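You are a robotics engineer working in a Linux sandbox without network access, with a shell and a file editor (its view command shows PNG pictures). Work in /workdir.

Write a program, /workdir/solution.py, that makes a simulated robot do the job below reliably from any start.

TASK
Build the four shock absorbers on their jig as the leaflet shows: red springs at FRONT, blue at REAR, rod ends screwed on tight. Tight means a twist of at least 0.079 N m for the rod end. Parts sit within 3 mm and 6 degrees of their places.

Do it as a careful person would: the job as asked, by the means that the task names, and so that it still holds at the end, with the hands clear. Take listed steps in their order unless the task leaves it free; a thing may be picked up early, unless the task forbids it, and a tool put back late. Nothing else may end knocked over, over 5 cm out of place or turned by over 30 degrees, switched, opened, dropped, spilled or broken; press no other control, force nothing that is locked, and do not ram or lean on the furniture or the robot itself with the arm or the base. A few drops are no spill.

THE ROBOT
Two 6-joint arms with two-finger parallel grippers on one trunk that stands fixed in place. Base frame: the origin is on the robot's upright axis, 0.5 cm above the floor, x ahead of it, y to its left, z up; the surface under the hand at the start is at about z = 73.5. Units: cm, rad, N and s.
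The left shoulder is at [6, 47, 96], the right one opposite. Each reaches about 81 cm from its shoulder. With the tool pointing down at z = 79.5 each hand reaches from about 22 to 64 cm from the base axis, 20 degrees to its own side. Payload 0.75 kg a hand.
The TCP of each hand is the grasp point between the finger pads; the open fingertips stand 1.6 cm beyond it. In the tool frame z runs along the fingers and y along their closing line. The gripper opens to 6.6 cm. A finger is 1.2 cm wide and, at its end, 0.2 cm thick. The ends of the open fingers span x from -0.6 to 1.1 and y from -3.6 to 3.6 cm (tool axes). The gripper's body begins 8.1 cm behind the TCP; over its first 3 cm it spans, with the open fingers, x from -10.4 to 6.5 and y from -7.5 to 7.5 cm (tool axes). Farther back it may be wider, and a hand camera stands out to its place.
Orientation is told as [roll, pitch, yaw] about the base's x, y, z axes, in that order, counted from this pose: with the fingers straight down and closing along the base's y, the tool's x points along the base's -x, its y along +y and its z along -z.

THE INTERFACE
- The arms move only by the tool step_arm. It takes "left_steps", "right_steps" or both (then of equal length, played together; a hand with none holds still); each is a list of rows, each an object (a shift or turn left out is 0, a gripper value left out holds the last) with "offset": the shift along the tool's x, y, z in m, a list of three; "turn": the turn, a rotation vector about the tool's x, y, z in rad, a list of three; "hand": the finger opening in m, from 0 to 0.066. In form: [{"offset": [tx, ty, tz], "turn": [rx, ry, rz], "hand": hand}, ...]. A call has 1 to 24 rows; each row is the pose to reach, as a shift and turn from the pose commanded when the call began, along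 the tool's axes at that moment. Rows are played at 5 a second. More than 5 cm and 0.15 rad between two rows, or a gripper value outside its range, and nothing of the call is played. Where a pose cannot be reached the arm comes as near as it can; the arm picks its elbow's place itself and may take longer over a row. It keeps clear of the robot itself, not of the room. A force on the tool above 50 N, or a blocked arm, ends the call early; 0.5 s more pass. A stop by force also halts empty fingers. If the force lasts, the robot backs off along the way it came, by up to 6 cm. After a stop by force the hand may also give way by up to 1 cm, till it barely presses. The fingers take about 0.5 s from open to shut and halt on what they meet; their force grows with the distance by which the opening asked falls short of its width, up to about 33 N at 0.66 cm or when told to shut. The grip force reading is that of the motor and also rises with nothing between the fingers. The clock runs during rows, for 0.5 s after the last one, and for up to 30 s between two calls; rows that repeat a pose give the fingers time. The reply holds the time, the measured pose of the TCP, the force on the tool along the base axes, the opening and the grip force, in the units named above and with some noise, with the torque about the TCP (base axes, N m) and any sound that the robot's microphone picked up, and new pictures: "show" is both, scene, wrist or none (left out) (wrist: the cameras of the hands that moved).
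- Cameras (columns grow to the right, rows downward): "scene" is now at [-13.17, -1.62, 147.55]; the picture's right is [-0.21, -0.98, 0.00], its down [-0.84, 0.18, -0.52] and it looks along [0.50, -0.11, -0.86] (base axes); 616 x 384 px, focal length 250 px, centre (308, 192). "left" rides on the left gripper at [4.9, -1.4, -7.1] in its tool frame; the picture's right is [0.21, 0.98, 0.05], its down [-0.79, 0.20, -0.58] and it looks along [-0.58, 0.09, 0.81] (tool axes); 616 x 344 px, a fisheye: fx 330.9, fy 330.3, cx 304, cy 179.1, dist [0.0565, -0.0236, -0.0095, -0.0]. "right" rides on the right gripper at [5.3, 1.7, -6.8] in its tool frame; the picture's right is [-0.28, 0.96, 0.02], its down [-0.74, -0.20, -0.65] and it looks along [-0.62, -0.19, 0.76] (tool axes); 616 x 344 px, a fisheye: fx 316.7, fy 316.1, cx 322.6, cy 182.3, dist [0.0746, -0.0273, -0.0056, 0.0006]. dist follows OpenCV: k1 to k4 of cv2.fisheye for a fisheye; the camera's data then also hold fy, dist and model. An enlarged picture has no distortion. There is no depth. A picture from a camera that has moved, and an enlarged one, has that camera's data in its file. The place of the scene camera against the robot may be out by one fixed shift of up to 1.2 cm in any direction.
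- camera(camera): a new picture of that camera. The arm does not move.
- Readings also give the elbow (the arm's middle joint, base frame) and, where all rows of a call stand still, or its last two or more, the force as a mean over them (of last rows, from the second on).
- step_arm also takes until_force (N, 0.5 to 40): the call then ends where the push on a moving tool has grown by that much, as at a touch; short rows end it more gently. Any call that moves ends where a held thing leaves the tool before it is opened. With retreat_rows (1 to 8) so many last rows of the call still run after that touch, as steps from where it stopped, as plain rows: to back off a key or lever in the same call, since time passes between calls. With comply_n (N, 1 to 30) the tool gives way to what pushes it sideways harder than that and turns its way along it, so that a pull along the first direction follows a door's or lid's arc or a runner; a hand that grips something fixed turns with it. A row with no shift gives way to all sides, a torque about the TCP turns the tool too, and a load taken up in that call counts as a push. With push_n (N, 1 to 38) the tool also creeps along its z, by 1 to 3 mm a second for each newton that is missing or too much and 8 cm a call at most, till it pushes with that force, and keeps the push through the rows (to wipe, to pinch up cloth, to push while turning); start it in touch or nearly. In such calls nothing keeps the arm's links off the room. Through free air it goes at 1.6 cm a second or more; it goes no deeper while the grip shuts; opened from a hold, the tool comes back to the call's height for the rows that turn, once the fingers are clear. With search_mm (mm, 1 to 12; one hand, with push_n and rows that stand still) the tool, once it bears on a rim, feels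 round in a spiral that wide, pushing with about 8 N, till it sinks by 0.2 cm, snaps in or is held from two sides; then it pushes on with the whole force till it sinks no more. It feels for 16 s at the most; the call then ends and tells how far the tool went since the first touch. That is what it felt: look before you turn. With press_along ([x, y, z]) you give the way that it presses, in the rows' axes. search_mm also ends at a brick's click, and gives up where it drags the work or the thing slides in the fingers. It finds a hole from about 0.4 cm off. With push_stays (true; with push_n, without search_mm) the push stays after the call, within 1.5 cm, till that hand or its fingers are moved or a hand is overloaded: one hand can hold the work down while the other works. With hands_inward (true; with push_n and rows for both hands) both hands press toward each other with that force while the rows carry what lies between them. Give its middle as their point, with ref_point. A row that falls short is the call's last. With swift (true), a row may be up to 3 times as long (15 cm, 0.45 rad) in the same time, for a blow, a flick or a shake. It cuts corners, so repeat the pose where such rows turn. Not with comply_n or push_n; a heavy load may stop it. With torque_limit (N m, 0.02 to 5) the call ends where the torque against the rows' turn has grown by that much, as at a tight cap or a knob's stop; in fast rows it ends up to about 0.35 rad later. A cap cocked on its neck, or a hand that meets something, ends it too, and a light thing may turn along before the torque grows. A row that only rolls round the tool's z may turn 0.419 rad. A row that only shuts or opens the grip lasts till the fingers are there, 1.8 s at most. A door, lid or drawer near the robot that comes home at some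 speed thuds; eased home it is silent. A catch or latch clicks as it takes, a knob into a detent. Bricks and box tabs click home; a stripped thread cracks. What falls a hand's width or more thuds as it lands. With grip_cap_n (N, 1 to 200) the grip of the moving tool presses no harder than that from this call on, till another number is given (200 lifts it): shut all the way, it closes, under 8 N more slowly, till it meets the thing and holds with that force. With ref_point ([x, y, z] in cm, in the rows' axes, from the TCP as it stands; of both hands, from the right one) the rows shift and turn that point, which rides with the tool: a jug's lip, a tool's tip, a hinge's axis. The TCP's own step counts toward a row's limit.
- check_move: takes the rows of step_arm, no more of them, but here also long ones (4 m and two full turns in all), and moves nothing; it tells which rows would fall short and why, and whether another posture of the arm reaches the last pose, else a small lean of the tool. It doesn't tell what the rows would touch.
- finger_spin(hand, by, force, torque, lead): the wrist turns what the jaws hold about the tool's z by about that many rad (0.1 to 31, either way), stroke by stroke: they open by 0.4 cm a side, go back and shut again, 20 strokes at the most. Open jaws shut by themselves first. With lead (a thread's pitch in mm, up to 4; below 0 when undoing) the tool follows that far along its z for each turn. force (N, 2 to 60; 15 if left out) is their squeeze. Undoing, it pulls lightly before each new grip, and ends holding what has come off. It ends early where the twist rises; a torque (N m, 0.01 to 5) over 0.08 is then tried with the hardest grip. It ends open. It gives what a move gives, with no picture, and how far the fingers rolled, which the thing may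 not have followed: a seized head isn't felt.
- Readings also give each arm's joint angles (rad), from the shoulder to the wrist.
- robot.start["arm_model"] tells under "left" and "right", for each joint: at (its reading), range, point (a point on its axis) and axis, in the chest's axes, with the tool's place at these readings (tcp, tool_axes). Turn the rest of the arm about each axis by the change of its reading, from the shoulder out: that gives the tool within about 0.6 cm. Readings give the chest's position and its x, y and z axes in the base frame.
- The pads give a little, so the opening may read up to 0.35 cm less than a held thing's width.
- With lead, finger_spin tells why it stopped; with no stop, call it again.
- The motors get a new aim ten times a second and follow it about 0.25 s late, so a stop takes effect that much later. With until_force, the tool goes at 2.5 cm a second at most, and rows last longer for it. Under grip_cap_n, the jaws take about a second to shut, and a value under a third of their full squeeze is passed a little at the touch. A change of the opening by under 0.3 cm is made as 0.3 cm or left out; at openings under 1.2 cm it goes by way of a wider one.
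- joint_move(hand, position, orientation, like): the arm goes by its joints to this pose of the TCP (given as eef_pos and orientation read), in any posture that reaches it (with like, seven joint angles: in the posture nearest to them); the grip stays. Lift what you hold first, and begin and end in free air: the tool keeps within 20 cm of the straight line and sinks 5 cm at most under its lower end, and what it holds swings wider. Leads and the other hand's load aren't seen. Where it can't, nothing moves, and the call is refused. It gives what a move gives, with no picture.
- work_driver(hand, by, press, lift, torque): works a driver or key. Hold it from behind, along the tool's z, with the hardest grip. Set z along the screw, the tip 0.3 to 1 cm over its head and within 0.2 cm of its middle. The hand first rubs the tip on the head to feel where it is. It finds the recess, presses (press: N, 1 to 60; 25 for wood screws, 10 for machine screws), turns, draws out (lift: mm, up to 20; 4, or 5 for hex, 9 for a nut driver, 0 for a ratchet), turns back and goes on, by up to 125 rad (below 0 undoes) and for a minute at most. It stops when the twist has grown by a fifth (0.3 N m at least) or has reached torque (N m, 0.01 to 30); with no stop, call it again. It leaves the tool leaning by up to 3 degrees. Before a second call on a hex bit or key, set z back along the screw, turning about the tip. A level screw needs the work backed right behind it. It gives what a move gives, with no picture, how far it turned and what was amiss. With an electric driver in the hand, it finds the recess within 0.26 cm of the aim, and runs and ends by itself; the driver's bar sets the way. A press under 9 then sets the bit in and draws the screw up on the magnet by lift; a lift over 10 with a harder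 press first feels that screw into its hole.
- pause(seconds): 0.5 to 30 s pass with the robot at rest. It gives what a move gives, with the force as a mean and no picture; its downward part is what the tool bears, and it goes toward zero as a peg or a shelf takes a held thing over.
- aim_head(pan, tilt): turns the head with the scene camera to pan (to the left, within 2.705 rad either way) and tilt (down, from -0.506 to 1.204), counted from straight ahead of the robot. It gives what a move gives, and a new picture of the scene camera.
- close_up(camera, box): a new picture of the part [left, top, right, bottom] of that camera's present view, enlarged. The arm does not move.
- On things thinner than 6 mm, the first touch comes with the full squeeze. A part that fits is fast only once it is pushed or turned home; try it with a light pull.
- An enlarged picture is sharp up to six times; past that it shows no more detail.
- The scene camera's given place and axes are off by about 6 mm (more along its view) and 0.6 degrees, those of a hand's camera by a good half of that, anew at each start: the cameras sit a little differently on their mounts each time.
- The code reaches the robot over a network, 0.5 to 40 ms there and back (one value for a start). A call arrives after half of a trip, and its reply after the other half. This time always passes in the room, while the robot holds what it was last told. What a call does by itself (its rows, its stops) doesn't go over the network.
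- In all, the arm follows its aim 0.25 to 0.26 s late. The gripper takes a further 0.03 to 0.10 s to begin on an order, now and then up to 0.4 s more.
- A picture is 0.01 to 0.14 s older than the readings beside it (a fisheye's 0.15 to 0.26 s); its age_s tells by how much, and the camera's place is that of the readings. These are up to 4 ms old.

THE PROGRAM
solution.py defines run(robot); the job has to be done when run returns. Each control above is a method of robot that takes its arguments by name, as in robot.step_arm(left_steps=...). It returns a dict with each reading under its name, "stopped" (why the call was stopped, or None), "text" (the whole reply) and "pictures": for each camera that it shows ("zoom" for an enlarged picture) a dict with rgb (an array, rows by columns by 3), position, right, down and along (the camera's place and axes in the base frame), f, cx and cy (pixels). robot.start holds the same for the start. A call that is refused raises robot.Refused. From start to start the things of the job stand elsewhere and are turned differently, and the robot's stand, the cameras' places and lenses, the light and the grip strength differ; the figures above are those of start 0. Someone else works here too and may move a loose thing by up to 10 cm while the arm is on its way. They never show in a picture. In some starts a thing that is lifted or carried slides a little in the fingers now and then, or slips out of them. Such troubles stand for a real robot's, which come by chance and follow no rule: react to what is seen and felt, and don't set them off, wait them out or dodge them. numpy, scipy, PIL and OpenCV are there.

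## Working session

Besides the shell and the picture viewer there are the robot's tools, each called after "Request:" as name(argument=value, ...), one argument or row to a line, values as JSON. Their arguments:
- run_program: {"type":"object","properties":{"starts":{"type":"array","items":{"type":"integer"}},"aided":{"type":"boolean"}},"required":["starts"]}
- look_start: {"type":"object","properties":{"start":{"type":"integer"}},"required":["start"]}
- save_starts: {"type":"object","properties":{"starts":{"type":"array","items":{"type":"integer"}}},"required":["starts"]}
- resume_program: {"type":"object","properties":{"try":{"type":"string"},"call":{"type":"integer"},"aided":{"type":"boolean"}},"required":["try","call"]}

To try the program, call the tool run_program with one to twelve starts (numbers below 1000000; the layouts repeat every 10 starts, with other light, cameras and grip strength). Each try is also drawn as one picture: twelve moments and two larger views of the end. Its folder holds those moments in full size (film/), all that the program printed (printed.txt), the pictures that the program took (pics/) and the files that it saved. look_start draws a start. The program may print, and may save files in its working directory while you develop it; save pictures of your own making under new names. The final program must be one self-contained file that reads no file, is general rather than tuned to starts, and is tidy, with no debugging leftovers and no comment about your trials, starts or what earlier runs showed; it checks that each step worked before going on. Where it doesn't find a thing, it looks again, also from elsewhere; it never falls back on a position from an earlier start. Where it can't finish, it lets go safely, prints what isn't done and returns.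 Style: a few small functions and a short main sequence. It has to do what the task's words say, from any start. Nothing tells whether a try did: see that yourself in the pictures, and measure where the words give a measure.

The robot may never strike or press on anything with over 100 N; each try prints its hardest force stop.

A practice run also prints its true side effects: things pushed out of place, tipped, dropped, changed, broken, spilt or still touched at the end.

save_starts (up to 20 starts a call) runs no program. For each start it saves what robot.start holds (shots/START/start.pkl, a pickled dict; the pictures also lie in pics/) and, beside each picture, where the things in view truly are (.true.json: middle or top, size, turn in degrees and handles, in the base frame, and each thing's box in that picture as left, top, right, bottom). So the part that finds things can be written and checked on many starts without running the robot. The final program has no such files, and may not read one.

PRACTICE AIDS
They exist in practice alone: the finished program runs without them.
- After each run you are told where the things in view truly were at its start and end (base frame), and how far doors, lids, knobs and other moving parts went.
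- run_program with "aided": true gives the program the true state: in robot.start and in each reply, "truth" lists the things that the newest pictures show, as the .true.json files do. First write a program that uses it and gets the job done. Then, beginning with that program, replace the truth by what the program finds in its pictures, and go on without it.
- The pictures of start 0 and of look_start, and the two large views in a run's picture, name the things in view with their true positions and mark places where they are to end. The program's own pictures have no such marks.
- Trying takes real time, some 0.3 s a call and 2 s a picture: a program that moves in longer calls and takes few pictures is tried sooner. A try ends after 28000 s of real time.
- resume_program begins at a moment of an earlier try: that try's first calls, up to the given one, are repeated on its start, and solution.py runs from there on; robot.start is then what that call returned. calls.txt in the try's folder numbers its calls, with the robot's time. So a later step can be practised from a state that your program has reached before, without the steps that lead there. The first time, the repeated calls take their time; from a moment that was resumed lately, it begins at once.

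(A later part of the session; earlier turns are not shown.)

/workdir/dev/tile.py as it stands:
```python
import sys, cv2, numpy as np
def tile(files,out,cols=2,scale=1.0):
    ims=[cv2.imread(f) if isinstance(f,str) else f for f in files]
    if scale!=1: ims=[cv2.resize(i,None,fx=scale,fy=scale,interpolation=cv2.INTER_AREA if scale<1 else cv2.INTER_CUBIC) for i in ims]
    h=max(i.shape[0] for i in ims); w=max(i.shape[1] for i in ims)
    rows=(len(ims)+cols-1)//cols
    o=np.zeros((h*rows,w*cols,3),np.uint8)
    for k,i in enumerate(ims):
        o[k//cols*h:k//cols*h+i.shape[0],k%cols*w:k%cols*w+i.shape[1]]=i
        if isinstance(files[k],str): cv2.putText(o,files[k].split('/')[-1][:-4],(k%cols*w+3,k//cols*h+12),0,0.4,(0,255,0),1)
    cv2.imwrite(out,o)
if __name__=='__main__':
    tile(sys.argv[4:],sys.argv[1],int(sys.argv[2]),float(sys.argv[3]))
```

```bash
cd /workdir && cat src/78_fitting.py src/80_job.py; cat mk.sh dev/spy.py dev/m5.py
```

```text
# ---------------------------------------------------------------- fitting parts

# Heights above the jig's plate: where each part's foot comes to sit, and where it has to be steered in.
ROD_TIP = 10.7
SEAT_HEIGHTS = {DAMPER: 0.1, COLLAR: 2.3, RED_SPRING: 3.2, BLUE_SPRING: 3.2, CUP: 8.7, ROD_END: 9.85}
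MOUTH_HEIGHTS = {DAMPER: SOCKET_HEIGHT, COLLAR: 7.1, RED_SPRING: 7.1, BLUE_SPRING: 7.1, CUP: ROD_TIP, ROD_END: ROD_TIP}
# How far a part may be left to slide down the damper by itself.
SLIDES = dict.fromkeys(COUNTS, (0,)) | {COLLAR: (0.6, 3.2), RED_SPRING: (0, 1.5), BLUE_SPRING: (0, 1.5)}
FIRST_TURN = 1.3


def seat_of(bench, shape, socket, height=None):
    place = SOCKET_PLACES[socket] + (SEAT_HEIGHTS[shape] if height is None else height) * UP
    return Thing(shape, bench.jig.pose @ pose(place * bench.scale, rot_z(np.pi / 2)), bench.scale)


def way_down(seat, tool, slide=0):
    """The tool poses from above the socket to the one at the seat, and on till the hand is clear."""
    top = (SOCKET_HEIGHT if seat.shape is DAMPER else ROD_TIP) + 1.5
    rises = (np.array([top, MOUTH_HEIGHTS[seat.shape]]) - SEAT_HEIGHTS[seat.shape]) * seat.scale
    tools = [raised(tool, rise) for rise in (*rises, slide)]
    if seat.shape is ROD_END:
        tools += [moved(tool, turn=-share * FIRST_TURN * UP, about=seat.middle) for share in (0.33, 0.67, 1)]
    return [*tools, backed(tools[-1], 4)]


def seat_wishes(bench, shape, socket):
    """By arm and height, the cost of fitting a part to the socket in each grasp."""
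    seat, wishes = seat_of(bench, shape, socket), {}
    for arm, height in itertools.product(bench.arms, PINCHES[shape]):
        room = bench.room(arm, opening(seat), bench.things())
        costs = np.min([grasp_costs(arm, room, seat, height, lambda tool: way_down(seat, tool, slide)) + 0.2 * slide
                        for slide in SLIDES[shape]], axis=0)
        costs += np.inf if shape is ROD_END and height < 1 else 0.4 * (height > 5)
        wishes[arm, height] = np.minimum(costs, np.roll(costs, 12, 0)) if shape is DAMPER else costs.min(0)
    return wishes


def plan_fit(bench, arm, socket):
    """The cost, the seat and the slide for fitting the held part."""
    shape = arm.load.shape
    seat, room = seat_of(bench, shape, socket), bench.room(arm, opening(arm.load), bench.things())
    frames, options = [spun(seat.pose, turn) for turn in ((0, np.pi) if shape is DAMPER else AZIMUTHS)], []
    for slide in SLIDES[shape]:
        costs = np.array([strain(arm, room, way_down(seat, carrying(arm, frame), slide)) for frame in frames])
        costs += sum(0.01 * np.roll(np.minimum(costs, WORST), step) for step in range(-4, 5))
        options += [(cost + 0.2 * slide, seat.at(frame), slide) for cost, frame in zip(costs, frames)]
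    return least(options)


def sight_stack(bench, view, stack, point, shift, hand):
    """How the stack seems moved in a view, from about that shift on, and how well it shows."""
    landmark = stack[-1] if len(stack) > 2 else (stack or [bench.jig])[0]
    around = [thing.shifted(shift) for thing in stack if thing is not landmark]
    seen, share = view.seek(landmark.shifted(shift), 0.6, hand + around, sigma=[0.2] * 3 + [0.002] * 3, centre=point)
    change = seen.pose @ inv(landmark.pose)
    if len(stack) == 3:  # a spring has play round the damper
        damper = stack[0].at(change @ stack[0].pose)
        seen, _ = view.find(damper, 0.15, [*hand, seen], sigma=[0.05, 0.05, 0.01] + [0.002] * 3, centre=point)
        change = seen.pose @ inv(stack[0].pose)
    return change, share


def find_miss(bench, arm, socket, height, guess):
    """How far the held part's foot is from the socket's axis at that height, and how many hand cameras see both."""
    check_grip(arm)
    stack, other, point = bench.stacks[socket], bench.other(arm), seat_of(bench, DAMPER, socket, height).point(0)
    weights, seen = np.eye(3) / 0.3 ** 2, 0
    miss = arm.held.point(0) - guess
    for camera in (arm, other):
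        error = arm.held.point(0) - miss - point
        middle = (point + error + arm.held.point(min(arm.load.shape.height, 3))) / 2
        view = camera.look(middle - error * (camera is other), 3.6 if stack else 5)
        if camera is arm:
            held, share, fingers = *find_held(view, arm.held, 0.3, [arm.fingers]), arm.fingers
        else:
            held, share, fingers = watch_load(view, arm, -error, [other.fingers, *stack])
        change, shown = sight_stack(bench, view, stack, point, error * (camera is arm), [held, fingers, camera.fingers])
        print("   ", camera.side[0], held.point(0) - apply(change, point), round(share, 2), round(shown, 2), np.degrees(held.pose[:2, 2]).round(), end="")  # dev
        if min(share, shown) > FAINTLY:
            ray = unit(point - camera.camera[:3, 3])
            across = unit(np.cross(ray, UP))
            axes = np.array([across / 0.01, np.cross(ray, across) / (0.06 if camera is arm else 0.02), ray / 0.12])
            weight = min(share, shown) ** 2 * axes.T @ axes
            weights, seen = weights + weight, seen + 1
            miss = miss + np.linalg.solve(weights, weight @ (held.point(0) - apply(change, point) - miss))
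            if camera is arm:
                arm.hold(held)
    print("  =>", miss, "err", arm.held.point(0) - miss - point, SPY.n)  # dev
    return miss, seen


def wiggle(arm, tool, radius, twist=0.0, about=None):
    """Rubs the hand round in a spiral that closes in on the pose."""
    arm.follow([moved(tool, share * radius * rot_z(15 * share)[:, 0], twist * np.sin(9 * share) * UP, about)
                for share in np.linspace(1, 0, 20)], free=False)


def steer_in(bench, arm, socket, mouth):
    """Lowers the held part onto its mouth, lifting and aiming again until it goes in. Returns the mouth's pose."""
    shape, drift = arm.load.shape, np.zeros(3)
    height, depth = MOUTH_HEIGHTS[shape], 0.35 if shape is ROD_END else 0.65
    aimed = False
    for count in range(20):
        if aimed:
            goal = carrying(arm, moved(mouth, -drift - (depth + 0.2) * UP))
            arm.slide(goal, 0.25, free=False)
            lag = (arm.held.pose - mouth)[:3, 3]
            print("  peck", lag)  # dev
            if lag[2] > -0.6 * depth:
                drift[:2] += 0.5 * np.clip(lag[:2], -0.15, 0.15)
                wiggle(arm, goal, 0.25, 0.1 * (shape is DAMPER), mouth[:3, 3])
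                print("  wiggle", (arm.held.pose - mouth)[:3, 3])  # dev
        else:
            arm.settle(carrying(arm, raised(mouth, 0.3)), 0.1, 3)
        miss, cameras = find_miss(bench, arm, socket, height, mouth[:3, 3])
        shift = (arm.held.pose - mouth)[:3, 3] - miss
        if miss[2] < -0.6 * depth and norm(miss[:2]) < 0.3 and cameras > (height == ROD_TIP and count < 10):
            return moved(mouth, shift * (1, 1, aimed))
        aimed = not aimed and norm(miss[:2]) < 0.15
        if miss[2] > 0 or norm(miss[:2]) > 0.3:
            mouth = moved(mouth, shift)
    raise Setback(f"the {shape.name} does not go in")


def bring(bench, arm, socket, seat):
    """Brings the held part over the socket and steers it in, with the other hand's camera watching from the side."""
    shape, other, path = seat.shape, bench.other(arm), way_down(seat, carrying(arm, seat.pose))
    mouth, top = (path[1] @ arm.load.pose)[:3, 3], SOCKET_HEIGHT if shape is DAMPER else ROD_TIP
    bench.go(arm, raised(path[0], 1))
    side = path[0][:3, 1] * np.sign(path[0][:3, 1] @ (other.shoulder - mouth))
    postures = [q for q in (arm.inverse(tool, arm.posture) for tool in (*path[1:3], backed(path[2], 4))) if q is not None]
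    bench.watch(other, mouth, (heading(side), 0.3 if shape is DAMPER else 0.15, 22), postures + [arm.posture])
    inspect_load(arm)
    if shape is DAMPER:
        sight_eye(arm, other)
    tip = raised(seat.pose, (top - SEAT_HEIGHTS[shape]) * bench.scale)
    for _ in range(3):
        arm.slide(carrying(arm, raised(tip, 1.5)))
        miss, _ = find_miss(bench, arm, socket, top, tip[:3, 3])
        tip = pose(arm.held.point(0) - miss, tip[:3, :3])
        if norm(miss - 1.5 * UP) < 0.7:
            break
    if MOUTH_HEIGHTS[shape] < top:
        arm.slide(carrying(arm, raised(tip, 0.3)))
    return steer_in(bench, arm, socket, raised(tip, (MOUTH_HEIGHTS[shape] - top) * bench.scale))


def sight_seat(bench, camera, socket):
    """The last part that was let go over the socket, wherever it is on the socket's axis, and how well it shows."""
    hands, (*stack, seat) = [arm.fingers for arm in bench.arms], bench.stacks[socket]
    free = ROD_TIP - SEAT_HEIGHTS[seat.shape]
    view = camera.look(seat.point(free / 2), 3 + 0.4 * free)
    shift = view.offset([seat, *(stack[-2:] or [bench.jig])], 1.5, hands)
    change, _ = sight_stack(bench, view, stack, seat.point(0), shift, [seat.shifted(shift), *hands])
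    others, part = hands + [thing.at(change @ thing.pose) for thing in stack], seat.at(change @ seat.pose)
    turns = grid(span(0.4, 0.2), span(0.4, 0.2), [0]) / seat.shape.height if seat.shape is not ROD_END else np.outer(AZIMUTHS[:12], UP)
    shifts = grid(span(0.2, 0.1), span(0.2, 0.1), np.arange(-0.2, min(free, 6), 0.1))
    guesses = best_first(view.best_shift(part.at(moved(part.pose, turn=turn)), shifts, 3, others) for turn in turns)
    fits = [view.fit(guess, others, 6, [0.1] * 3 + [0.02, 0.02, 0.1]) for guess, _ in guesses[:4]]
    fits = [(guess, share - 0.1) for guess, share in fits] + [view.find(part, 0.5, others, sigma=[0.1] * 3 + [0.02] * 3)]
    found, share = best_first(fits)[0]
    rec("seat", view=pack(view), thing=pt(part), found=pt(found), share=share, cam=camera.side, others=[pt(t) for t in others])  # dev
    ray = found.middle - view.camera[:3, 3]
    found = found.shifted(ray * (ray[:2] @ (part.middle - found.middle)[:2]) / (ray[:2] @ ray[:2]))
    found = found.at(inv(change) @ found.pose)
    print("seat", part.shape.name, socket, found.middle - seat.middle, round(share, 2), round(fits[-1][1], 2), SPY.n)  # dev
    return found, share


def seated(seat, found, share, rise=0.0):
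    miss = found.middle - seat.middle
    return share > FAINTLY and norm(miss[:2]) < 0.5 and -0.3 < miss[2] < rise + 0.2


def check_seat(bench, camera, socket, rise=0.0):
    seat = bench.stacks[socket][-1]
    if not seated(seat, *sight_seat(bench, camera, socket), rise):
        raise Setback(f"the {seat.shape.name} does not show in its seat")


def turn_about(arm, tool, axis, end, step, **options):
    """Swings the hand round a vertical axis, to an angle counted clockwise from the tool pose."""
    start = -rotvec(arm.tool @ inv(tool))[2]
    angles = np.linspace(start, end, int(abs(end - start) / step) + 2)[1:]
    arm.follow([moved(tool, turn=-angle * UP, about=axis) for angle in angles], free=False, **options)


def fit(bench, arm, socket, seat, slide):
    """Lowers the held part into its place, or starts it on the thread, and lets go of it."""
    shape, other = seat.shape, bench.other(arm)
    try:
        mouth = bring(bench, arm, socket, seat)
        goal = carrying(arm, raised(mouth, (SEAT_HEIGHTS[shape] - MOUTH_HEIGHTS[shape]) * bench.scale + slide))
        arm.load = None
    finally:
        if arm.load is None:
            bench.stacks[socket].append(seat.at(spun(seat.pose, -FIRST_TURN * (shape is ROD_END))))
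    if shape is ROD_END:
        bench.park(other)
        turn_about(arm, goal, mouth[:3, 3], FIRST_TURN, 0.12)
    else:
        arm.slide(raised(goal, -0.2), 0.5, free=False)
        print("  down", slide, (arm.tool - goal)[:3, 3])  # dev
        if (arm.tool - goal)[2, 3] > 0.2:
            wiggle(arm, raised(goal, -0.2), 0.2)
            print("  down wiggle", (arm.tool - goal)[:3, 3])  # dev
    leave(arm, seat)
    check_seat(bench, *((arm, socket, THREAD_LENGTH) if shape is ROD_END else (other, socket)))


# ---------------------------------------------------------------- screwing

PITCH, THREAD_LENGTH, STROKE = 0.07, 0.4, np.pi / 2
# The fingers squeeze so gently that the rod end forces them open at about three times the twist asked for.
SCREWING_SQUEEZE = 14
TIGHT = 0.079  # N m


def plan_strokes(bench, part):
    """The arm and its pose from which the rod end is most easily given a quarter turn."""
    options = []
    for arm in bench.arms:
        room = bench.room(arm, opening(part), bench.things([part]))
        for azimuth, lean in grid(AZIMUTHS, np.arange(-0.9, 1.3, 0.3)):
            tools = [hand_at(part, azimuth - angle, lean, PINCHES[ROD_END][0]) for angle in np.linspace(0, STROKE, 5)]
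            cost = strain(arm, room, [backed(tools[0], 6), *tools, backed(tools[-1], 3)])
            options.append((cost + 0.2 * abs(lean - 0.1) + 0.5 * abs(wrap(azimuth, STROKE)), arm, tools[0]))
    cost, arm, tool = least(options)
    if cost == np.inf:
        raise Setback("no hand has room to turn the rod end")
    return arm, tool


def stroke(arm, tool, axis, steps, limit):
    """Gives the gripped rod end a quarter turn. Returns early, with True, if it twists back harder than the limit."""
    width = arm.width
    for angle in np.linspace(0, STROKE, steps + 1)[1:]:
        try:
            turn_about(arm, tool, axis, angle, 0.3)
        except Setback:
            if arm.width > width - 0.2:  # else the fingers have only slipped from the narrow sides to the faces
                raise
        if arm.twist > limit and arm.width > width - 0.05:
            return True
    return width < 0.8 and arm.width > width + 0.25


def tighten(bench, socket):
    """Screws the rod end down until its twist is felt or forces the fingers open."""
    cup, part = bench.stacks[socket][-2:]
    arm, start = plan_strokes(bench, part)
    bench.park(bench.other(arm))
    arm.open(opening(part))
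    change = come_up(bench, arm, cup, raised(start, THREAD_LENGTH), [part]).pose @ inv(cup.pose)
    start, axis = change @ start, apply(change, part.middle)
    turn_about(arm, raised(start, THREAD_LENGTH), axis, STROKE, 0.3)
    free_twists, slips = [arm.twist], 0
    for count in range(36):
        tool = raised(start, max(THREAD_LENGTH - PITCH * count / 4, 0) - 0.05)
        turn_about(arm, tool, axis, 0, 0.38)
        arm.grip(0, grip_cap_n=SCREWING_SQUEEZE + 5 * slips)
        width = arm.width
        if width < SHUT:
            raise Setback("the rod end is not on its rod")
        tight = stroke(arm, tool, axis, 8 if slips else 1, np.median(free_twists) + 2.3 * TIGHT)
        print("(%.2f %.2f %.2f)" % (width, arm.width, arm.twist), end=" ")  # dev
        if tight:
            print("tight", count, SPY.n)  # dev
            leave(arm, part)
            return check_seat(bench, arm, socket)
        slips = slips + 1 if abs(arm.width - width) > 0.05 else 0
        free_twists += [] if slips else [arm.twist]
        arm.grip(opening(part))
    raise Setback("the rod end does not get tight")


# ---------------------------------------------------------------- the job

def overview(bench):
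    """Looks over the table with the arms out of the way."""
    for arm in bench.arms:
        bench.park(arm)
    survey(bench, bench.head.panorama(WORK_AREA))


def look_around(bench, shape):
    """Looks for missing parts with the hand cameras, which see behind what hides them from the head."""
    for place in grid([58, 40], [0, -20, 20, -40, 38], [bench.table]):
        arm = min(bench.arms, key=lambda arm: norm(arm.shoulder - place))
        if bench.missing(shape) and bench.on_top(place):
            bench.park(bench.other(arm))
            bench.watch(arm, place, (heading(arm.shoulder - place), 0.9, 36), [bench.other(arm).posture])
            colours = Colours(arm.look(place, 17))
            for rests in USUAL_RESTS[shape], FALLEN_RESTS[shape]:
                search(bench, colours, shape, rests)


def set_up(robot):
    """Finds the jig and calibrates the arms on it, with the head turned another way at each try."""
    arms = [Arm(robot, side) for side in ("left", "right")]
    for pan in (-0.1, -0.35, 0.15):
        try:
            for arm in arms:
                arm.jump(parked(arm))
            head = Head(robot, pan)
            return Bench(arms, head, calibrate(arms, head, find_jig(head.panorama(WORK_AREA))))
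        except Setback as setback:
            print(f"Setback: {setback}")
    return None


def handy(bench, shape):
    """Wishes for a grasp that only has to let the part be put down, or the damper be passed on."""
    def wish(height):
        if shape is DAMPER:
            return np.abs(LEANS - 0.8) if height > 5 else 6.0 * (LEANS < 1)
        return 3.0 * (np.abs(LEANS - 0.05) > 0.9 + 0.05 * height)
    return {(arm, height): wish(height) for arm in bench.arms for height in PINCHES[shape]}


def fetch(bench, shape, wishes):
    """Picks up the part that best meets the wishes and returns the arm. A damper's eye is hidden until then."""
    if shape is DAMPER:
        wishes = {key: wish.mean(0) for key, wish in wishes.items()}
    for part in [part for part in bench.loose if part.shape is shape is ROD_END and part not in bench.examined]:
        bench.loose.remove(part)
        bench.examined.append(examine(bench, part))
        bench.loose.append(bench.examined[-1])
    cost, arm, part, grasp = plan_fetch(bench, [part for part in bench.loose if part.shape is shape], wishes)
    print("fetch", shape.name, round(cost, 2))  # dev
    if arm is None:
        raise Setback(f"no {shape.name} can be picked up")
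    pick(bench, arm, part, grasp)
    if shape is DAMPER:
        read_eye(bench, arm)
    return arm


def bring_forward(bench):
    """Moves the parts that the standing shock absorbers would put out of reach to free spots before the jig."""
    built = [seat_of(bench, shape, socket) for shape in (DAMPER, RED_SPRING, ROD_END) for socket in range(4)]
    for part in [part for part in bench.loose if part.shape is not DAMPER]:
        wishes = handy(bench, part.shape)
        later, unbuilt = (plan_fetch(bench, [part], wishes, bench.things(bench.parts()) + more)[0] for more in (built, []))
        if later > unbuilt + 1.5:
            cost, arm, _, grasp = plan_fetch(bench, [part], wishes)
            print("forward", part.shape.name, part.middle, np.array([later, unbuilt, cost]))  # dev
            if cost + 1.5 < later:
                pick(bench, arm, part, grasp)
                put_down(bench, arm, plan_station(bench, arm, wishes)[1])


def get_ready(bench, shape, socket, regrasp):
    """Gets a part into a hand in such a way that it can be fitted. Returns the arm and the plan."""
    wishes = seat_wishes(bench, shape, socket)
    enough = min(wish.min() for wish in wishes.values()) + 1
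    onward = {key: np.minimum(wishes[key], enough + 1 + detour) for key, detour in handy(bench, shape).items()}
    for passes in range(6):
        arm = next((arm for arm in bench.arms if arm.load), None) or fetch(bench, shape, onward)
        cost, *plan = plan_fit(bench, arm, socket)
        print("  plan", arm.side, socket, round(cost, 2), round(enough, 2))  # dev
        if cost < enough + WORST * (shape is not DAMPER) + passes and (passes or not regrasp):
            return arm, plan
        cost, frame = (np.inf, None) if shape is DAMPER else plan_station(bench, arm, wishes)
        if cost < enough + 2 * WORST:
            put_down(bench, arm, frame)
            continue
        cost, tool, grasp = plan_hand_over(bench, arm, onward)
        print("  hand over", round(cost, 2))  # dev
        if tool is None:
            break
        hand_over(bench, arm, tool, grasp)
    raise Setback(f"no hand gets hold of the {shape.name} so that it can be fitted")


def withdraw(bench, arm):
    """Takes the hand away from what it was working on."""
    arm.rest()
    if arm.width < SHUT:
        arm.load = None
    if arm.load:
        rise = max(headroom(bench, arm.held), bench.table + 3.5 - arm.held.balls[:, 2].min())
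        return arm.slide(raised(arm.tool, rise), free=False) if rise > 0.8 else None
    if arm.squeezing:
        arm.grip(arm.width + 1)
    room = bench.room_now(arm)
    for back, rise in ((4, 0), (3, 2), (0, 4), (2, 0), (0, 2)) if room(arm.posture, 1) < 1 else ():
        goal = raised(backed(arm.tool, back), rise)
        posture = arm.inverse(goal, arm.posture)
        if posture is not None and room(posture) > room(arm.posture):
            return arm.slide(goal, free=False)


def review(bench, socket):
    """Looks from elsewhere for the last part put on. Returns whether it is there, in its seat or stuck above it."""
    seat = bench.stacks[socket][-1]
    for arm in sorted(bench.arms, key=lambda arm: norm(arm.shoulder - seat.middle)):
        bench.park(bench.other(arm))
        bench.watch(arm, seat.middle, (np.pi - 0.7 * arm.outward, 0.3, 20), [bench.other(arm).posture])
        found, share = sight_seat(bench, arm, socket)
        if seated(seat, found, share, THREAD_LENGTH * (seat.shape is ROD_END)):
            return True
    bench.stacks[socket].pop()
    bench.loose += [found] if share > FAIRLY else []
    return share > FAIRLY


def has(bench, shape, socket):
    return any(part.shape is shape for part in bench.stacks[socket])


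def recover(bench, shape, socket):
    """Frees the hands and finds out anew where the parts are."""
    for arm in bench.arms:
        withdraw(bench, arm)
    for arm in bench.arms:
        if arm.load and arm.load.shape is not shape:
            set_aside(bench, arm)
    if not any(arm.load for arm in bench.arms) and not (has(bench, shape, socket) and review(bench, socket)):
        overview(bench)
        if not any(part.shape is shape for part in bench.loose):
            look_around(bench, shape)


def put_on(bench, shape, socket, regrasp):
    if not has(bench, shape, socket):
        holding = any(arm.load for arm in bench.arms)
        if shape is DAMPER and not holding:
            bring_forward(bench)
        arm, plan = get_ready(bench, shape, socket, regrasp and holding)
        mark(bench, f"ready {shape.name} {socket}")  # dev
        fit(bench, arm, socket, *plan)
    if shape is ROD_END:
        mark(bench, f"screw {socket}")  # dev
        tighten(bench, socket)


def persist(bench, shape, socket):
    """Puts a part on, starting afresh after each setback. Returns whether it is done."""
    for attempt in range(8):
        try:
            mark(bench, f"{shape.name} {socket} try {attempt}")  # dev
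            if attempt or socket == 1:
                recover(bench, shape, socket)
            put_on(bench, shape, socket, attempt % 3 == 2)
            return True
        except Setback as setback:
            print(f"Setback: {setback}")
            print(traceback.format_exc())  # dev
    return False


def clear_hands(bench):
    """Puts down what a hand still holds and takes both arms away."""
    for arm in bench.arms * 2:
        try:
            withdraw(bench, arm)
            if arm.load:
                set_aside(bench, arm)
            bench.park(arm)
        except Setback as setback:
            print(f"Setback: {setback}")


# The leaflet's steps. Sockets count from the FRONT end; the inner ones come first, while there is most room.
STEPS = [*itertools.product((DAMPER, COLLAR), (1, 2, 0, 3)), (RED_SPRING, 1), (RED_SPRING, 0), (BLUE_SPRING, 2),
         (BLUE_SPRING, 3), *itertools.product((CUP, ROD_END), (1, 2, 0, 3))]


def run(robot):
    bench = set_up(robot)
    if bench is None:
        print("Not done: nothing is built, as the jig was not found.")
        return
    REC.clear()  # dev
    unfinished = {}
    for shape, socket in STEPS:
        if socket not in unfinished and not persist(bench, shape, socket):
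            unfinished[socket] = shape
            clear_hands(bench)
    clear_hands(bench)
    for socket, shape in unfinished.items():
        print(f"Not done: shock absorber {socket + 1} from the front, from its {shape.name} on.")
#!/bin/sh
cd /workdir && cat src/[0-8]*.py dev/spy.py "$@" > solution.py
# ---- development only
import pickle, time, traceback
REC = []; LIMIT = 600; IDLE = 90
import builtins
LOG = open('log.txt', 'w')
def print(*a, **k):
    builtins.print(*a, **k, file=LOG, flush=True)
    if a and isinstance(a[0], str) and a[0].startswith(('Setback', '!', 'Not done', 'real')): builtins.print(str(a[0])[:110], *a[1:], '@', SPY.n, getattr(SPY, '__dict__').get('stage', ''))
def rec(tag, **kw):
    REC.append(dict(tag=tag, call=SPY.n, clock=SPY.clock, **kw))
class Spy:
    def __init__(s, robot):
        s._r = robot; s.start = robot.start; s.Refused = robot.Refused; s.n = 0; s.truth = []; s.clock = 0; s.seen = []; s.calls = []
    def __getattr__(s, name):
        def call(**kw):
            s.last = time.time(); r = getattr(s._r, name)(**kw); s.n += 1; s.clock = r.get('clock', s.clock)
            if r.get('pictures') and r.get('truth') is not None: s.truth = r['truth']; s.seen += r['truth']
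            if name == 'close_up': s.cam = kw['camera']
            else: s.calls.append((s.n, name, kw, {k: v for k, v in r.items() if k not in ('pictures', 'truth')}))
            return r
        return call
def pack(v):
    if not hasattr(v, 'packed'): v.packed = dict(png=cv2.imencode('.jpg', v.rgb, [cv2.IMWRITE_JPEG_QUALITY, 95, cv2.IMWRITE_JPEG_SAMPLING_FACTOR, cv2.IMWRITE_JPEG_SAMPLING_FACTOR_444])[1], f=v.focal, cx=v.centre[0], cy=v.centre[1], camera=v.camera.copy())
    return v.packed
def pt(t): return (t.shape.balls if t.shape.name == 'obstacle' else t.shape.name if t.shape.name != 'fingers' else 2 * abs(t.shape.edges[80, 1]) + .02, t.pose.copy(), t.scale)
_find = View.find
def find_spy(s, thing, radius, others=(), depth=0.0, **o):
    r = _find(s, thing, radius, others, depth, **o)
    rec('find', view=pack(s), cam=SPY.cam, thing=pt(thing), found=pt(r[0]), share=r[1], others=[pt(t) for t in others], radius=radius, depth=depth, o=o, truth=SPY.truth)
    return r
View.find = find_spy
def state(b):
    arms = [{k: (pt(v) if isinstance(v, Thing) else v) for k, v in vars(a).items() if k not in ('robot', 'reply')} for a in b.arms]
    return pickle.dumps(dict(arms=arms, lens=b.head.lens, cam=b.head.whole.camera, jig=pt(b.jig), table=b.table, loose=[pt(t) for t in b.loose], fixtures=[pt(t) for t in b.fixtures], stacks=[[pt(t) for t in s] for s in b.stacks], n=SPY.n, top=b.top, clutter=pt(b.clutter), strips=[pt(t) for t in b.strips]))
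def mark(b, name): SPY.stage = name; rec('mark', name=name, state=state(b)); print('--', name, 'call', SPY.n, 't', round(SPY.clock))
def ut(p): return obstacle(p[0]) if p and isinstance(p[0], np.ndarray) else p and Thing({s.name: s for s in globals().values() if isinstance(s, Shape)}[p[0]] if isinstance(p[0], str) else fingers_shape(p[0]), p[1].copy(), p[2])
def restore(robot, text):
    import base64, zlib
    s = pickle.loads(zlib.decompress(base64.b64decode(text))); b = Bench.__new__(Bench); b.arms = []; SPY.n = s['n']; r = robot.start
    for d in s['arms']:
        a = Arm.__new__(Arm); vars(a).update(d); a.robot = robot; a.squeezing = d.get('squeezing', False); a.load = ut(a.load); a.reply = r; a.lens['rgb'] = np.zeros((344, 616, 3), np.uint8); b.arms.append(a)
    b.head = Head.__new__(Head); b.head.robot = robot; b.head.lens = s['lens']; s['lens']['rgb'] = np.full((384, 616, 3), 128, np.uint8); b.head.whole = View(s['lens'], s['cam'])
    b.jig = ut(s['jig']); b.scale = b.jig.scale; b.table = s['table']; b.loose = [ut(p) for p in s['loose']]; b.fixtures = [ut(p) for p in s['fixtures']]; b.stacks = [[ut(p) for p in x] for x in s['stacks']]
    b.examined = []; b.top = s['top']; b.clutter = ut(s['clutter']); b.strips = [ut(p) for p in s['strips']]
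    return b
job = run
def run(robot):
    global SPY
    np.set_printoptions(precision=2, suppress=True, linewidth=200)
    SPY = Spy(robot); t0 = time.time()
    SPY.last = t0
    import threading, _thread, os
    def dog():
        stop = threading.Event()
        while time.time() - SPY.last < IDLE and time.time() - t0 < LIMIT: stop.wait(2)
        _thread.interrupt_main(); stop.wait(20); os._exit(1)
    threading.Thread(target=dog, daemon=True).start()
    try: main(SPY)
    except BaseException: print('!', traceback.format_exc()[-500:])
    finally:
        pickle.dump((REC, SPY.calls), open('log.pkl', 'wb')); print('real time', round(time.time() - t0), 'cpu', round(time.process_time()), 'sim', round(SPY.clock))
LIMIT=3000; IDLE=150
def main(robot):
    job(robot); print('! done')
```

```bash
cd /workdir && ls runs | tail -12; cd dev; cat lg; cat p.py; cat c.py; cat v.py
```

```text
028_start3
028_start5
028_start9
029_start3
029_start5
030_start9
031_start9
032_start0
032_start3
032_start42
032_start45
033_start0
#!/bin/sh
# lg run [from-pattern] [lines]
grep -v '^  File\|^    [a-z_]*[a-z_][a-z_.(]\|^  *[~^][~^]\|^Traceback\|^$\|^<run' /workdir/runs/$1*/log.txt | sed -n "/${2:-jig}/,\$p" | sed 's/  */ /g;s/\[ /[/g;s/ \]/]/g' | cut -c1-170 | head -${3:-40}
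# p.py run calls [size]: raw pictures by call number
import sys,glob,cv2,numpy as np,json
from tile import tile
d=sorted(glob.glob('/workdir/runs/'+sys.argv[1]+'*'))[-1]; size=int(sys.argv[3]) if len(sys.argv)>3 else 330; ims=[]
for c in eval(sys.argv[2]):
    for f in glob.glob(d+'/pics/%03d_*.png'%c):
        im=cv2.imread(f); k=size/max(im.shape[:2]); im=cv2.resize((255*(im/255.)**.7).astype(np.uint8),None,fx=k,fy=k,interpolation=cv2.INTER_AREA)
        if json.load(open(f[:-4]+'.json'))['down'][2]>0: im=im[::-1,::-1].copy()
        cv2.putText(im,str(c),(3,14),0,.5,(255,0,255),1); ims.append(im)
tile(ims,'a.png',min(len(ims),1700//size))
# c.py run from to
from lib import *
R,C=load(sys.argv[1])
for n,name,kw,r in C:
    if int(sys.argv[2])<=n<=int(sys.argv[3]):
        s=kw.get('hand') or next((k[:-6] for k in kw if k.endswith('_steps')),None)
        if s is None: print(n,name,round(r['clock'],1),r.get('left_width'),r.get('right_width')); continue
        extra=[l for l in r['text'].split('\n') if not any(l.startswith(k) for k in ('clock','left_','right_','chest','head'))]
        print(n,name[:5],s[0],len(kw.get(s+'_steps',())),round(r['clock'],1),r[s+'_eef_pos'],'w',r[s+'_width'],r[s+'_grip_force'],'F',r[s+'_force'],r[s+'_ft_torque'][2],' '.join(extra)[:int(sys.argv[4]) if len(sys.argv)>4 else 60])
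# v.py run call0 call1 [name]
from lib import *
R,C=load(sys.argv[1]); calls=eval(sys.argv[2]); rs=[r for r in R if r['call'] in calls and 'view' in r]
ims=[]; size=int(sys.argv[3]) if len(sys.argv)>3 else 400
for c in sorted({r['call'] for r in rs}):
    g=[r for r in rs if r['call']==c]; v=unpack(g[0]['view']); k=size/v.size.max(); im=cv2.resize(gm(v),None,fx=k,fy=k,interpolation=cv2.INTER_AREA)
    for r,col in zip([r for r in g if 'found' in r],[(0,255,0),(255,0,255),(0,255,255),(255,255,0)]):
        for u in (v.project(v.outline(ut(r['found']),[ut(o) for o in r.get('others',())])[0])+.5)*k:
            if 0<=u[0]<im.shape[1] and 0<=u[1]<im.shape[0] and len(sys.argv)<5: im[int(u[1]),int(u[0])]=col
    cam=g[0].get('cam',g[0].get('side',''))
    if cam!='scene' and v.camera[2,1]>0: im=im[::-1,::-1].copy()
    cv2.putText(im,'%d %s '%(c,cam[:1])+' '.join('%.2f'%r.get('share',0) for r in g),(3,14),0,.5,(255,0,255),1); ims.append(im)
tile(ims,'a.png',min(len(ims),2000//size))
```

```bash
cd /workdir/dev; ./lg 032_start3 "-- damper 3 try 0" 130; ls ../runs/032_start3; ls ../runs/032_start3/film
```

```text
-- damper 3 try 0 call 325 t 415
fetch damper 0.67
take right damper [225. 54.] 2.9 [41.08 16.11 79.84] off [0.09 0.04 -0.13] miss [-0.03 0.01 0.06] 1.73 q2 0.76 339
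 eye -29.0 0.8 350
 plan right 3 0.12 1.03
-- ready damper 3 call 350 t 452
 watch [0.8 0. 8.]
 eye 0.0 0.83 358
 r [-0.05 0.09 1.45] 0.78 0.68 [0. -0.] l [0.12 -0.12 1.35] 0.77 0.54 [0. -0.] => [0.03 0.06 1.41] err [0.05 0.03 -0.01] 361
 r [-0.09 0.1 0.25] 0.78 0.63 [0. -0.] l [-0. -0.02 0.18] 0.72 0.47 [0. -0.] => [-0.06 0.08 0.22] err [0.08 0.01 0.02] 364
 peck [0.17 0.11 -0.17]
 wiggle [0.13 0.06 -0.22]
 r [0.04 0.09 -0.16] 0.77 0.66 [-0. 0.] l [0.11 0.01 -0.2] 0.71 0.47 [0. 1.] => [0.07 0.07 -0.17] err [0.11 -0.01 -0.02] 368
 r [-0.02 0.08 0.36] 0.79 0.61 [0. -0.] l [0.08 -0.07 0.3] 0.76 0.48 [0. 0.] => [0. 0.07 0.35] err [0.07 0. 0.02] 373
 peck [-0.02 -0.05 -0.9]
 r [-0.08 -0.02 -0.87] 0.54 0.62 [-0. 0.] l [0.15 -0.36 -0.99] 0.48 0.48 [-1. 1.] => [-0.02 -0.05 -0.88] err [0.07 0.01 -0.] 376
 down 0 [0.05 0.04 0.03]
seat damper 3 [0.05 0.03 -0.04] 0.55 0.55 380
-- collar 1 try 0 call 380 t 488
fetch collar 0.19
take left collar [150. 26.] 0.45 [30.62 -10.8 74.84] off [0.05 -0.06 -0.] miss [-0.01 -0.09 -0.06] 2.53 q2 0.79 413
 load moved [0.05 -0.21 -0.03] 0.0 0.79 415
 plan left 1 0.26 1.15
-- ready collar 1 call 415 t 515
 l [-0.12 0.1 1.47] 0.8 0.65 [-0. 0.] r [-0.14 -0.29 1.35] 0.73 0.73 [-0. 0.] => [-0.03 0.08 1.35] err [0.02 -0.01 0.11] 425
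 l [-0.13 0.14 0.17] 0.75 0.62 [0. -0.] r [-0.13 -0.16 0.12] 0.74 0.81 [0. -0.] => [-0.04 0.13 0.08] err [-0.01 -0.01 0.1] 431
 peck [-0.09 0.14 -1.33]
 l [-0.15 0.02 -1.24] 0.56 0.61 [0. -0.] r [-0.11 -0.27 -1.32] 0.85 0.54 [0. -0.] => [-0.03 0. -1.35] err [-0.09 0.13 0.13] 434
 down 0.6 [0.01 -0.03 -0.29]
seat collar 1 [0.01 -0. -0.01] 0.65 0.65 438
-- collar 2 try 0 call 438 t 540
fetch collar 0.18
take right collar [195. 26.] 0.45 [35.57 -1.59 74.75] off [0.05 -0.01 -0.09] miss [-0. -0.03 -0.07] 2.61 q2 1.31 451
 plan right 2 0.23 1.15
-- ready collar 2 call 453 t 559
 r [-0.06 -0.2 1.44] 0.86 0.71 [-0. 0.] l [-0.08 0.2 1.4] 0.72 0.6 [-0. 0.] => [0.01 -0.19 1.39] err [-0.02 0.05 0.08] 463
 r [-0.1 0.06 0.31] 0.86 0.68 [-0. -0.] l [-0.07 0.4 0.28] 0.68 0.53 [-0. -0.] => [0. 0.08 0.24] err [-0.04 0.03 0.12] 468
 peck [-0.1 -0.11 -0.93]
 r [-0.08 -0.04 -0.83] 0.75 0.69 [-3. -1.] l [-0.15 0.52 -0.76] 0.78 0.46 [-3. -1.] => [-0.02 -0.03 -0.85] err [-0.08 -0.03 0.03] 471
 down 0.6 [0.08 0.04 -0.12]
seat collar 2 [0.04 0.01 -0.02] 0.56 0.56 475
-- collar 0 try 0 call 475 t 582
fetch collar 0.86
take right collar [188. 43.] 0.45 [64.92 -11.1 74.72] off [0.13 -0.03 -0.12] miss [0.02 0.02 -0.01] 2.61 q2 0.72 485
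 plan right 0 0.44 1.15
-- ready collar 0 call 487 t 596
 r [0.01 -0.13 1.49] 0.9 0.6 [-0. -0.] l [-0.08 0.2 0.79] 0.76 0.32 [-0. -0.] => [0.06 -0.12 0.98] err [-0.04 0.04 0.53] 499
 r [-0. -0.05 1.09] 0.85 0.72 [-0. -0.] l [-0.03 0.28 1.1] 0.52 0.65 [-0. -0.] => [0.09 -0.02 1.05] err [-0.02 0.05 0.07] 505
 peck [0.06 -0.05 -0.97]
 r [-0.08 -0.06 -0.93] 0.7 0.68 [-0. 0.] l [-0.11 0.27 -0.89] 0.68 0.65 [-0. 0.] => [0. -0.04 -0.94] err [0.03 0.04 0.04] 508
 down 0.6 [-0.04 -0.08 -0.39]
seat collar 0 [0.01 0.01 -0.02] 0.8 0.8 512
-- collar 3 try 0 call 512 t 625
fetch collar 0.18
take right collar [195. 26.] 0.45 [59.25 -14.35 74.78] off [0.11 -0.04 -0.06] miss [0.08 0.05 -0.05] 2.61 q2 0.91 521
 load moved [0.21 0.06 0.04] 0.0 0.83 523
 plan right 3 0.12 1.15
-- ready collar 3 call 523 t 637
 r [0.19 0.09 1.7] 0.89 0.7 [-0. -0.] l [-0.02 0.4 1.13] 0.86 0.3 [-0. -0.] => [0.19 0.09 1.7] err [0.03 0.03 0.04] 532
 r [-0.04 -0.04 0.33] 0.84 0.73 [0. -0.] l [-0.17 0.27 0.28] 0.68 0.77 [0. -0.] => [0.05 0.03 0.24] err [-0.03 -0.03 0.1] 537
 peck [0. -0.03 -0.66]
 r [-0.07 -0.09 -0.59] 0.8 0.74 [-0. -0.] l [-0.23 0.22 -0.59] 0.81 0.91 [-0. -0.] => [0.01 -0.03 -0.63] err [-0.03 -0.03 0.07] 540
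 down 0.6 [0.07 0.1 0.01]
seat collar 3 [-0.05 -0.05 -0.27] 0.34 0.26 544
-- red spring 1 try 0 call 544 t 660
fetch red spring 0.06
take left red spring [105. 26.] 3.4 [63.24 25.35 76.95] off [0.27 -0.06 -0.21] miss [0.02 0.01 0.07] 2.33 q2 0.75 576
 plan left 1 0.05 1.03
-- ready red spring 1 call 578 t 688
 l [0.16 0.05 1.54] 0.54 0.55 [-0. 0.] r [0.09 0.05 1.62] 0.64 0.69 [-0. 0.] => [0.11 0.07 1.62] err [0.02 -0.04 0.02] 588
 l [-0.02 -0. 0.28] 0.55 0.5 [-0. -0.] r [-0.1 -0.14 0.31] 0.64 0.59 [-0. 0.] => [-0.02 -0.01 0.28] err [0.03 -0.04 0.04] 593
 peck [-0.03 -0.03 -0.97]
 l [-0.05 -0.02 -0.94] 0.55 0.48 [-0. -0.] r [-0.11 -0.14 -0.95] 0.78 0.62 [-0. -0.] => [-0.04 -0.02 -0.97] err [0.05 -0.05 0.04] 596
 down 0 [0.06 -0.07 -0.01]
seat red spring 1 [0.07 -0.04 0.] 0.68 0.68 600
-- red spring 0 try 0 call 600 t 713
fetch red spring 0.08
take left red spring [75. 26.] 3.4 [52.95 10.24 76.97] off [0.28 -0.05 -0.19] miss [0.02 0.06 -0.09] 2.35 q2 0.71 609
 load moved [0.17 -0.14 0.02] 0.0 0.65 611
 plan left 0 0.0 1.03
-- ready red spring 0 call 611 t 728
 l [0.11 -0.03 1.54] 0.56 0.51 [-0. -0.] r [0.04 0.06 1.8] 0.71 0.66 [-0. -0.] => [0.03 0.04 1.79] err [0.06 -0.05 -0.1] 619
 l [0.04 0.07 0.25] 0.55 0.48 [-0. -0.] r [0. 0.01 -0.36] 0.68 0.51 [-0. -0.] => [0.05 0.06 -0.33] err [0.07 -0.07 0.49] 623
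 peck [0.05 -0. -0.68]
 l [0.04 0.04 -0.74] 0.57 0.41 [-0. -0.] r [0.02 -0.03 -0.77] 0.71 0.61 [-0. -0.] => [0.07 0.02 -0.78] err [0.05 -0.07 -0.01] 626
 down 0 [0.08 -0.02 -0.01]
seat red spring 0 [0.05 -0.05 -0.02] 0.6 0.6 630
-- blue spring 2 try 0 call 630 t 749
fetch blue spring 0.35
take left blue spring [165. 34.] 3.4 [52.99 19.61 76.94] off [0.22 0.03 -0.23] miss [-0.02 0.07 -0.03] 2.31 q2 1.55 638
 plan left 2 0.28 1.03
-- ready blue spring 2 call 640 t 762
 l [-0.36 0.11 1.38] 0.57 0.46 [0. -0.] r [-0.17 0.24 1.35] 0.67 0.74 [0. -0.] => [-0.27 0.08 1.35] err [0.06 -0.07 0.01] 652
 l [-0.08 0.01 0.36] 0.58 0.46 [0. 0.] r [-0.16 -0.17 0.34] 0.59 0.59 [0. 0.] => [-0.06 0. 0.31] err [0.09 -0.1 0.08] 658
 peck [-0.12 0.04 -0.89]
 l [-0.12 0.04 -0.84] 0.54 0.44 [0. -0.] r [-0.15 -0.09 -0.85] 0.63 0.64 [0. -0.] => [-0.08 0.02 -0.87] err [0.05 -0.08 0.05] 661
 down 0 [0.01 -0.05 -0.01]
seat blue spring 2 [0.01 -0. 0.] 0.66 0.66 665
-- blue spring 3 try 0 call 665 t 791
fetch blue spring 1.07
take left blue spring [120. 52.] 3.4 [61.55 4.88 76.99] off [0.27 -0.16 -0.17] miss [0.08 -0.02 0.19] 2.31 q2 0.81 677
 plan left 3 0.68 1.03
-- ready blue spring 3 call 679 t 811
 l [-0.14 0.69 0.45] 0.55 0.24 [0. -1.] r [0.2 0.01 1.24] 0.65 0.55 [0. -1.] => [0.13 -0. 1.24] err [-0.18 0.2 -0.2] 690
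 l [0.16 0.47 0.25] 0.56 0.23 [-0. 0.] r [-0.68 0.06 -0.05] 0.61 0.32 [-0. 0.] => [-0.34 0.14 -0.08] err [0.15 0.1 0.27] 694
 l [-0.25 0.52 -0.08] 0.56 0.21 [0. 0.] r [-0.34 -0.41 0.1] 0.61 0.36 [0. 0.] => [-0.11 -0.35 0.07] err [0.29 0.5 0.51] 698
 l [0.13 0.27 -0.41] 0.58 0.19 [-0. 0.] r [0.28 0.1 0.33] 0.57 0.29 [-0. 0.] => [0.04 -0.08 0.32] err [0.29 0.5 0.51] 701
 peck [0.15 -0.05 -0.55]
 l [-0.15 -0.17 -0.47] 0.56 0.23 [-0. 0.] r [-0.13 -0.28 0.16] 0.49 0.31 [4. 1.] => [0.12 -0.22 0.09] err [0.31 0.66 -0.13] 704
 l [-0.24 0.22 0.17] 0.56 0.18 [-0. 0.] r [0.13 0.3 -0.43] 0.42 0.34 [-0. 0.] => [-0.07 0.25 -0.37] err [0.4 0.25 0.82] 709
 l [-0.08 0.06 -0.43] 0.58 0.23 [0. -0.] r [0.08 0.69 -0.] 0.6 0.29 [0. -0.] => [-0.17 -0.03 0.14] err [0.31 0.66 -0.13] 714
 l [0.12 0.21 -0.42] 0.57 0.22 [0. 0.] r [0.26 0.2 -0.2] 0.59 0.34 [0. 0.] => [-0.01 0.14 -0.14] err [0.18 0.54 0.19] 719
 peck [-0.1 -0.04 -0.73]
 l [-0.14 -0.1 -0.47] 0.56 0.22 [0. 0.] r [0.11 0.01 -0.28] 0.62 0.25 [0. 0.] => [-0.1 -0.04 -0.73] err [0.31 0.66 -0.13] 722
 l [0.08 0.4 -0.16] 0.57 0.21 [-0. 0.] r [-0.06 0.63 -0.23] 0.54 0.32 [-0. 0.] => [-0.16 0.6 -0.19] err [0.47 0.01 0.4] 726
 l [-0.23 0.23 0.17] 0.55 0.19 [-0. 0.] r [1.09 -0.7 1.26] 0.57 0.21 [-0. 0.] => [0.15 -0.15 0.61] err [0.47 0.01 0.4] 731
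 l [0.15 0.26 -0.43] 0.58 0.18 [0. 0.] r [-0.3 -0.61 0.09] 0.6 0.32 [0. 0.] => [-0.09 -0.55 0.07] err [0.51 0.58 0.55] 734
 l [-0.7 0.08 0.41] 0.57 0.18 [-0. 0.] r [0.82 0.1 1.02] 0.57 0.31 [-0. 0.] => [0.39 -0.01 1.05] err [0.1 0.59 -0.26] 739
 l [-0.2 0.36 -0.19] 0.56 0.2 [0. 0.] r [0.17 0.07 -0.18] 0.6 0.35 [0. 0.] => [-0.01 0.02 -0.13] err [0.02 0.57 0.17] 744
 peck [-0.02 0.05 -1.1]
 l [0.04 0.5 -1.52] 0.54 0.23 [0. -0.] r [0.34 0.87 -1.58] 0.63 0.33 [0. -0.] => [-0.01 0.78 -1.51] err [0.09 -0.13 0.15] 747
 l [0.17 0.49 -0.18] 0.56 0.19 [0. -0.] r [-0.34 -0.68 0.09] 0.61 0.34 [0. -0.] => [-0.07 -0.61 0.06] err [0.19 0.5 0.47] 750
 l [0.05 0.31 0.2] 0.55 0.16 [0. 0.] r [0.26 0.88 1.07] 0.54 0.23 [0. 0.] => [-0.14 -0.08 0.44] err [0.19 0.5 0.47] 755
 l [-0.08 0.06 -0.43] 0.57 0.24 [0. -0.] r [-0.13 0.17 0.48] 0.61 0.27 [0. -0.] => [-0.12 0.05 0.13] err [0.19 0.5 0.47] 760
 peck [-0.06 0.15 -1.14]
 l [0.09 0.31 -1.61] 0.55 0.26 [0. -1.] r [0.11 0.13 -0.32] 0.69 0.33 [0. -0.] => [0.08 0.13 -0.35] err [0.05 0.52 -0.32] 763
 l [-0.19 -0.05 -0.46] 0.57 0.25 [0. -0.] r [0.17 0.32 -0.21] 0.59 0.31 [0. -0.] => [0.05 0.29 -0.18] err [0.19 0.24 0.58] 768
 l [0.18 0.41 -0.27] 0.56 0.18 [-0. 0.] r [0.37 0.08 0.34] 0.58 0.22 [-0. 0.] => [0.03 -0.1 0.29] err [0.19 0.5 0.47] 773
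Setback: the blue spring does not go in
-- blue spring 3 try 1 call 773 t 895
calls.txt
film
film.png
log.txt
pics
printed.txt
solution.py
00_0s.png
01_65s.png
02_124s.png
03_262s.png
04_503s.png
05_691s.png
06_945s.png
07_1164s.png
08_1590s.png
09_2172s.png
10_2409s.png
11_2728s.png
```

```bash
cd /workdir/dev; sed -n '536,548p' ../runs/032_start3/calls.txt | cut -c1-260; ls ../runs/032_start3/pics | grep png | awk -F_ '$1>535 && $1<570' | tr '\n' ' '; python3 p.py 032_start3 'range(546,562)' 400
```

```text
536 651.0 s close_up
537 651.1 s close_up
538 653.2 s step_arm
539 653.2 s close_up
540 653.4 s close_up
541 656.1 s step_arm
542 658.1 s step_arm
543 659.8 s step_arm
544 659.8 s close_up
545 661.4 s pause
546 662.4 s pause
547 664.3 s step_arm
548 665.3 s joint_move
536_zoom.png 545_zoom.png 547_zoom.png 548_zoom.png 553_zoom.png 554_zoom.png 556_zoom.png 557_zoom.png 562_zoom.png 567_zoom.png 569_zoom.png 
```

View /workdir/dev/a.png

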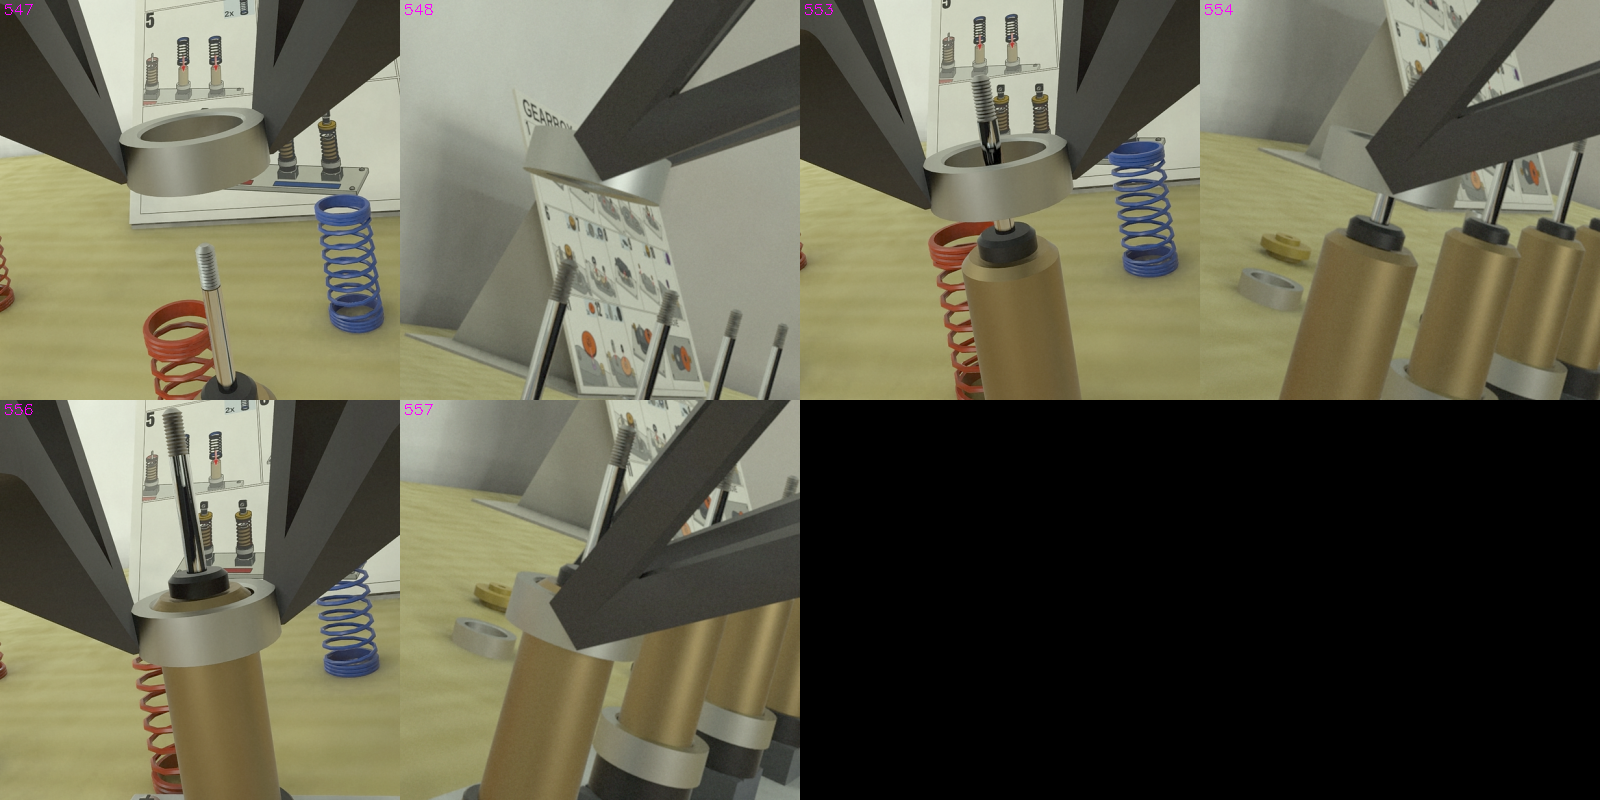

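```bash
cd /workdir/dev; python3 p.py 032_start3 '[562,567,569]+list(range(570,600))' 280; sed -n '541,560p' ../runs/032_start3/calls.txt | tr '\n' ';'
```

```text
541 656.1 s step_arm;542 658.1 s step_arm;543 659.8 s step_arm;544 659.8 s close_up;545 661.4 s pause;546 662.4 s pause;547 664.3 s step_arm;548 665.3 s joint_move;549 667.1 s joint_move;550 668.9 s joint_move;551 671.4 s joint_move;552 671.4 s close_up;553 671.4 s close_up;554 671.5 s close_up;555 671.5 s close_up;556 671.5 s close_up;557 671.5 s close_up;558 671.6 s close_up;559 671.6 s close_up;560 671.6 s close_up;
```

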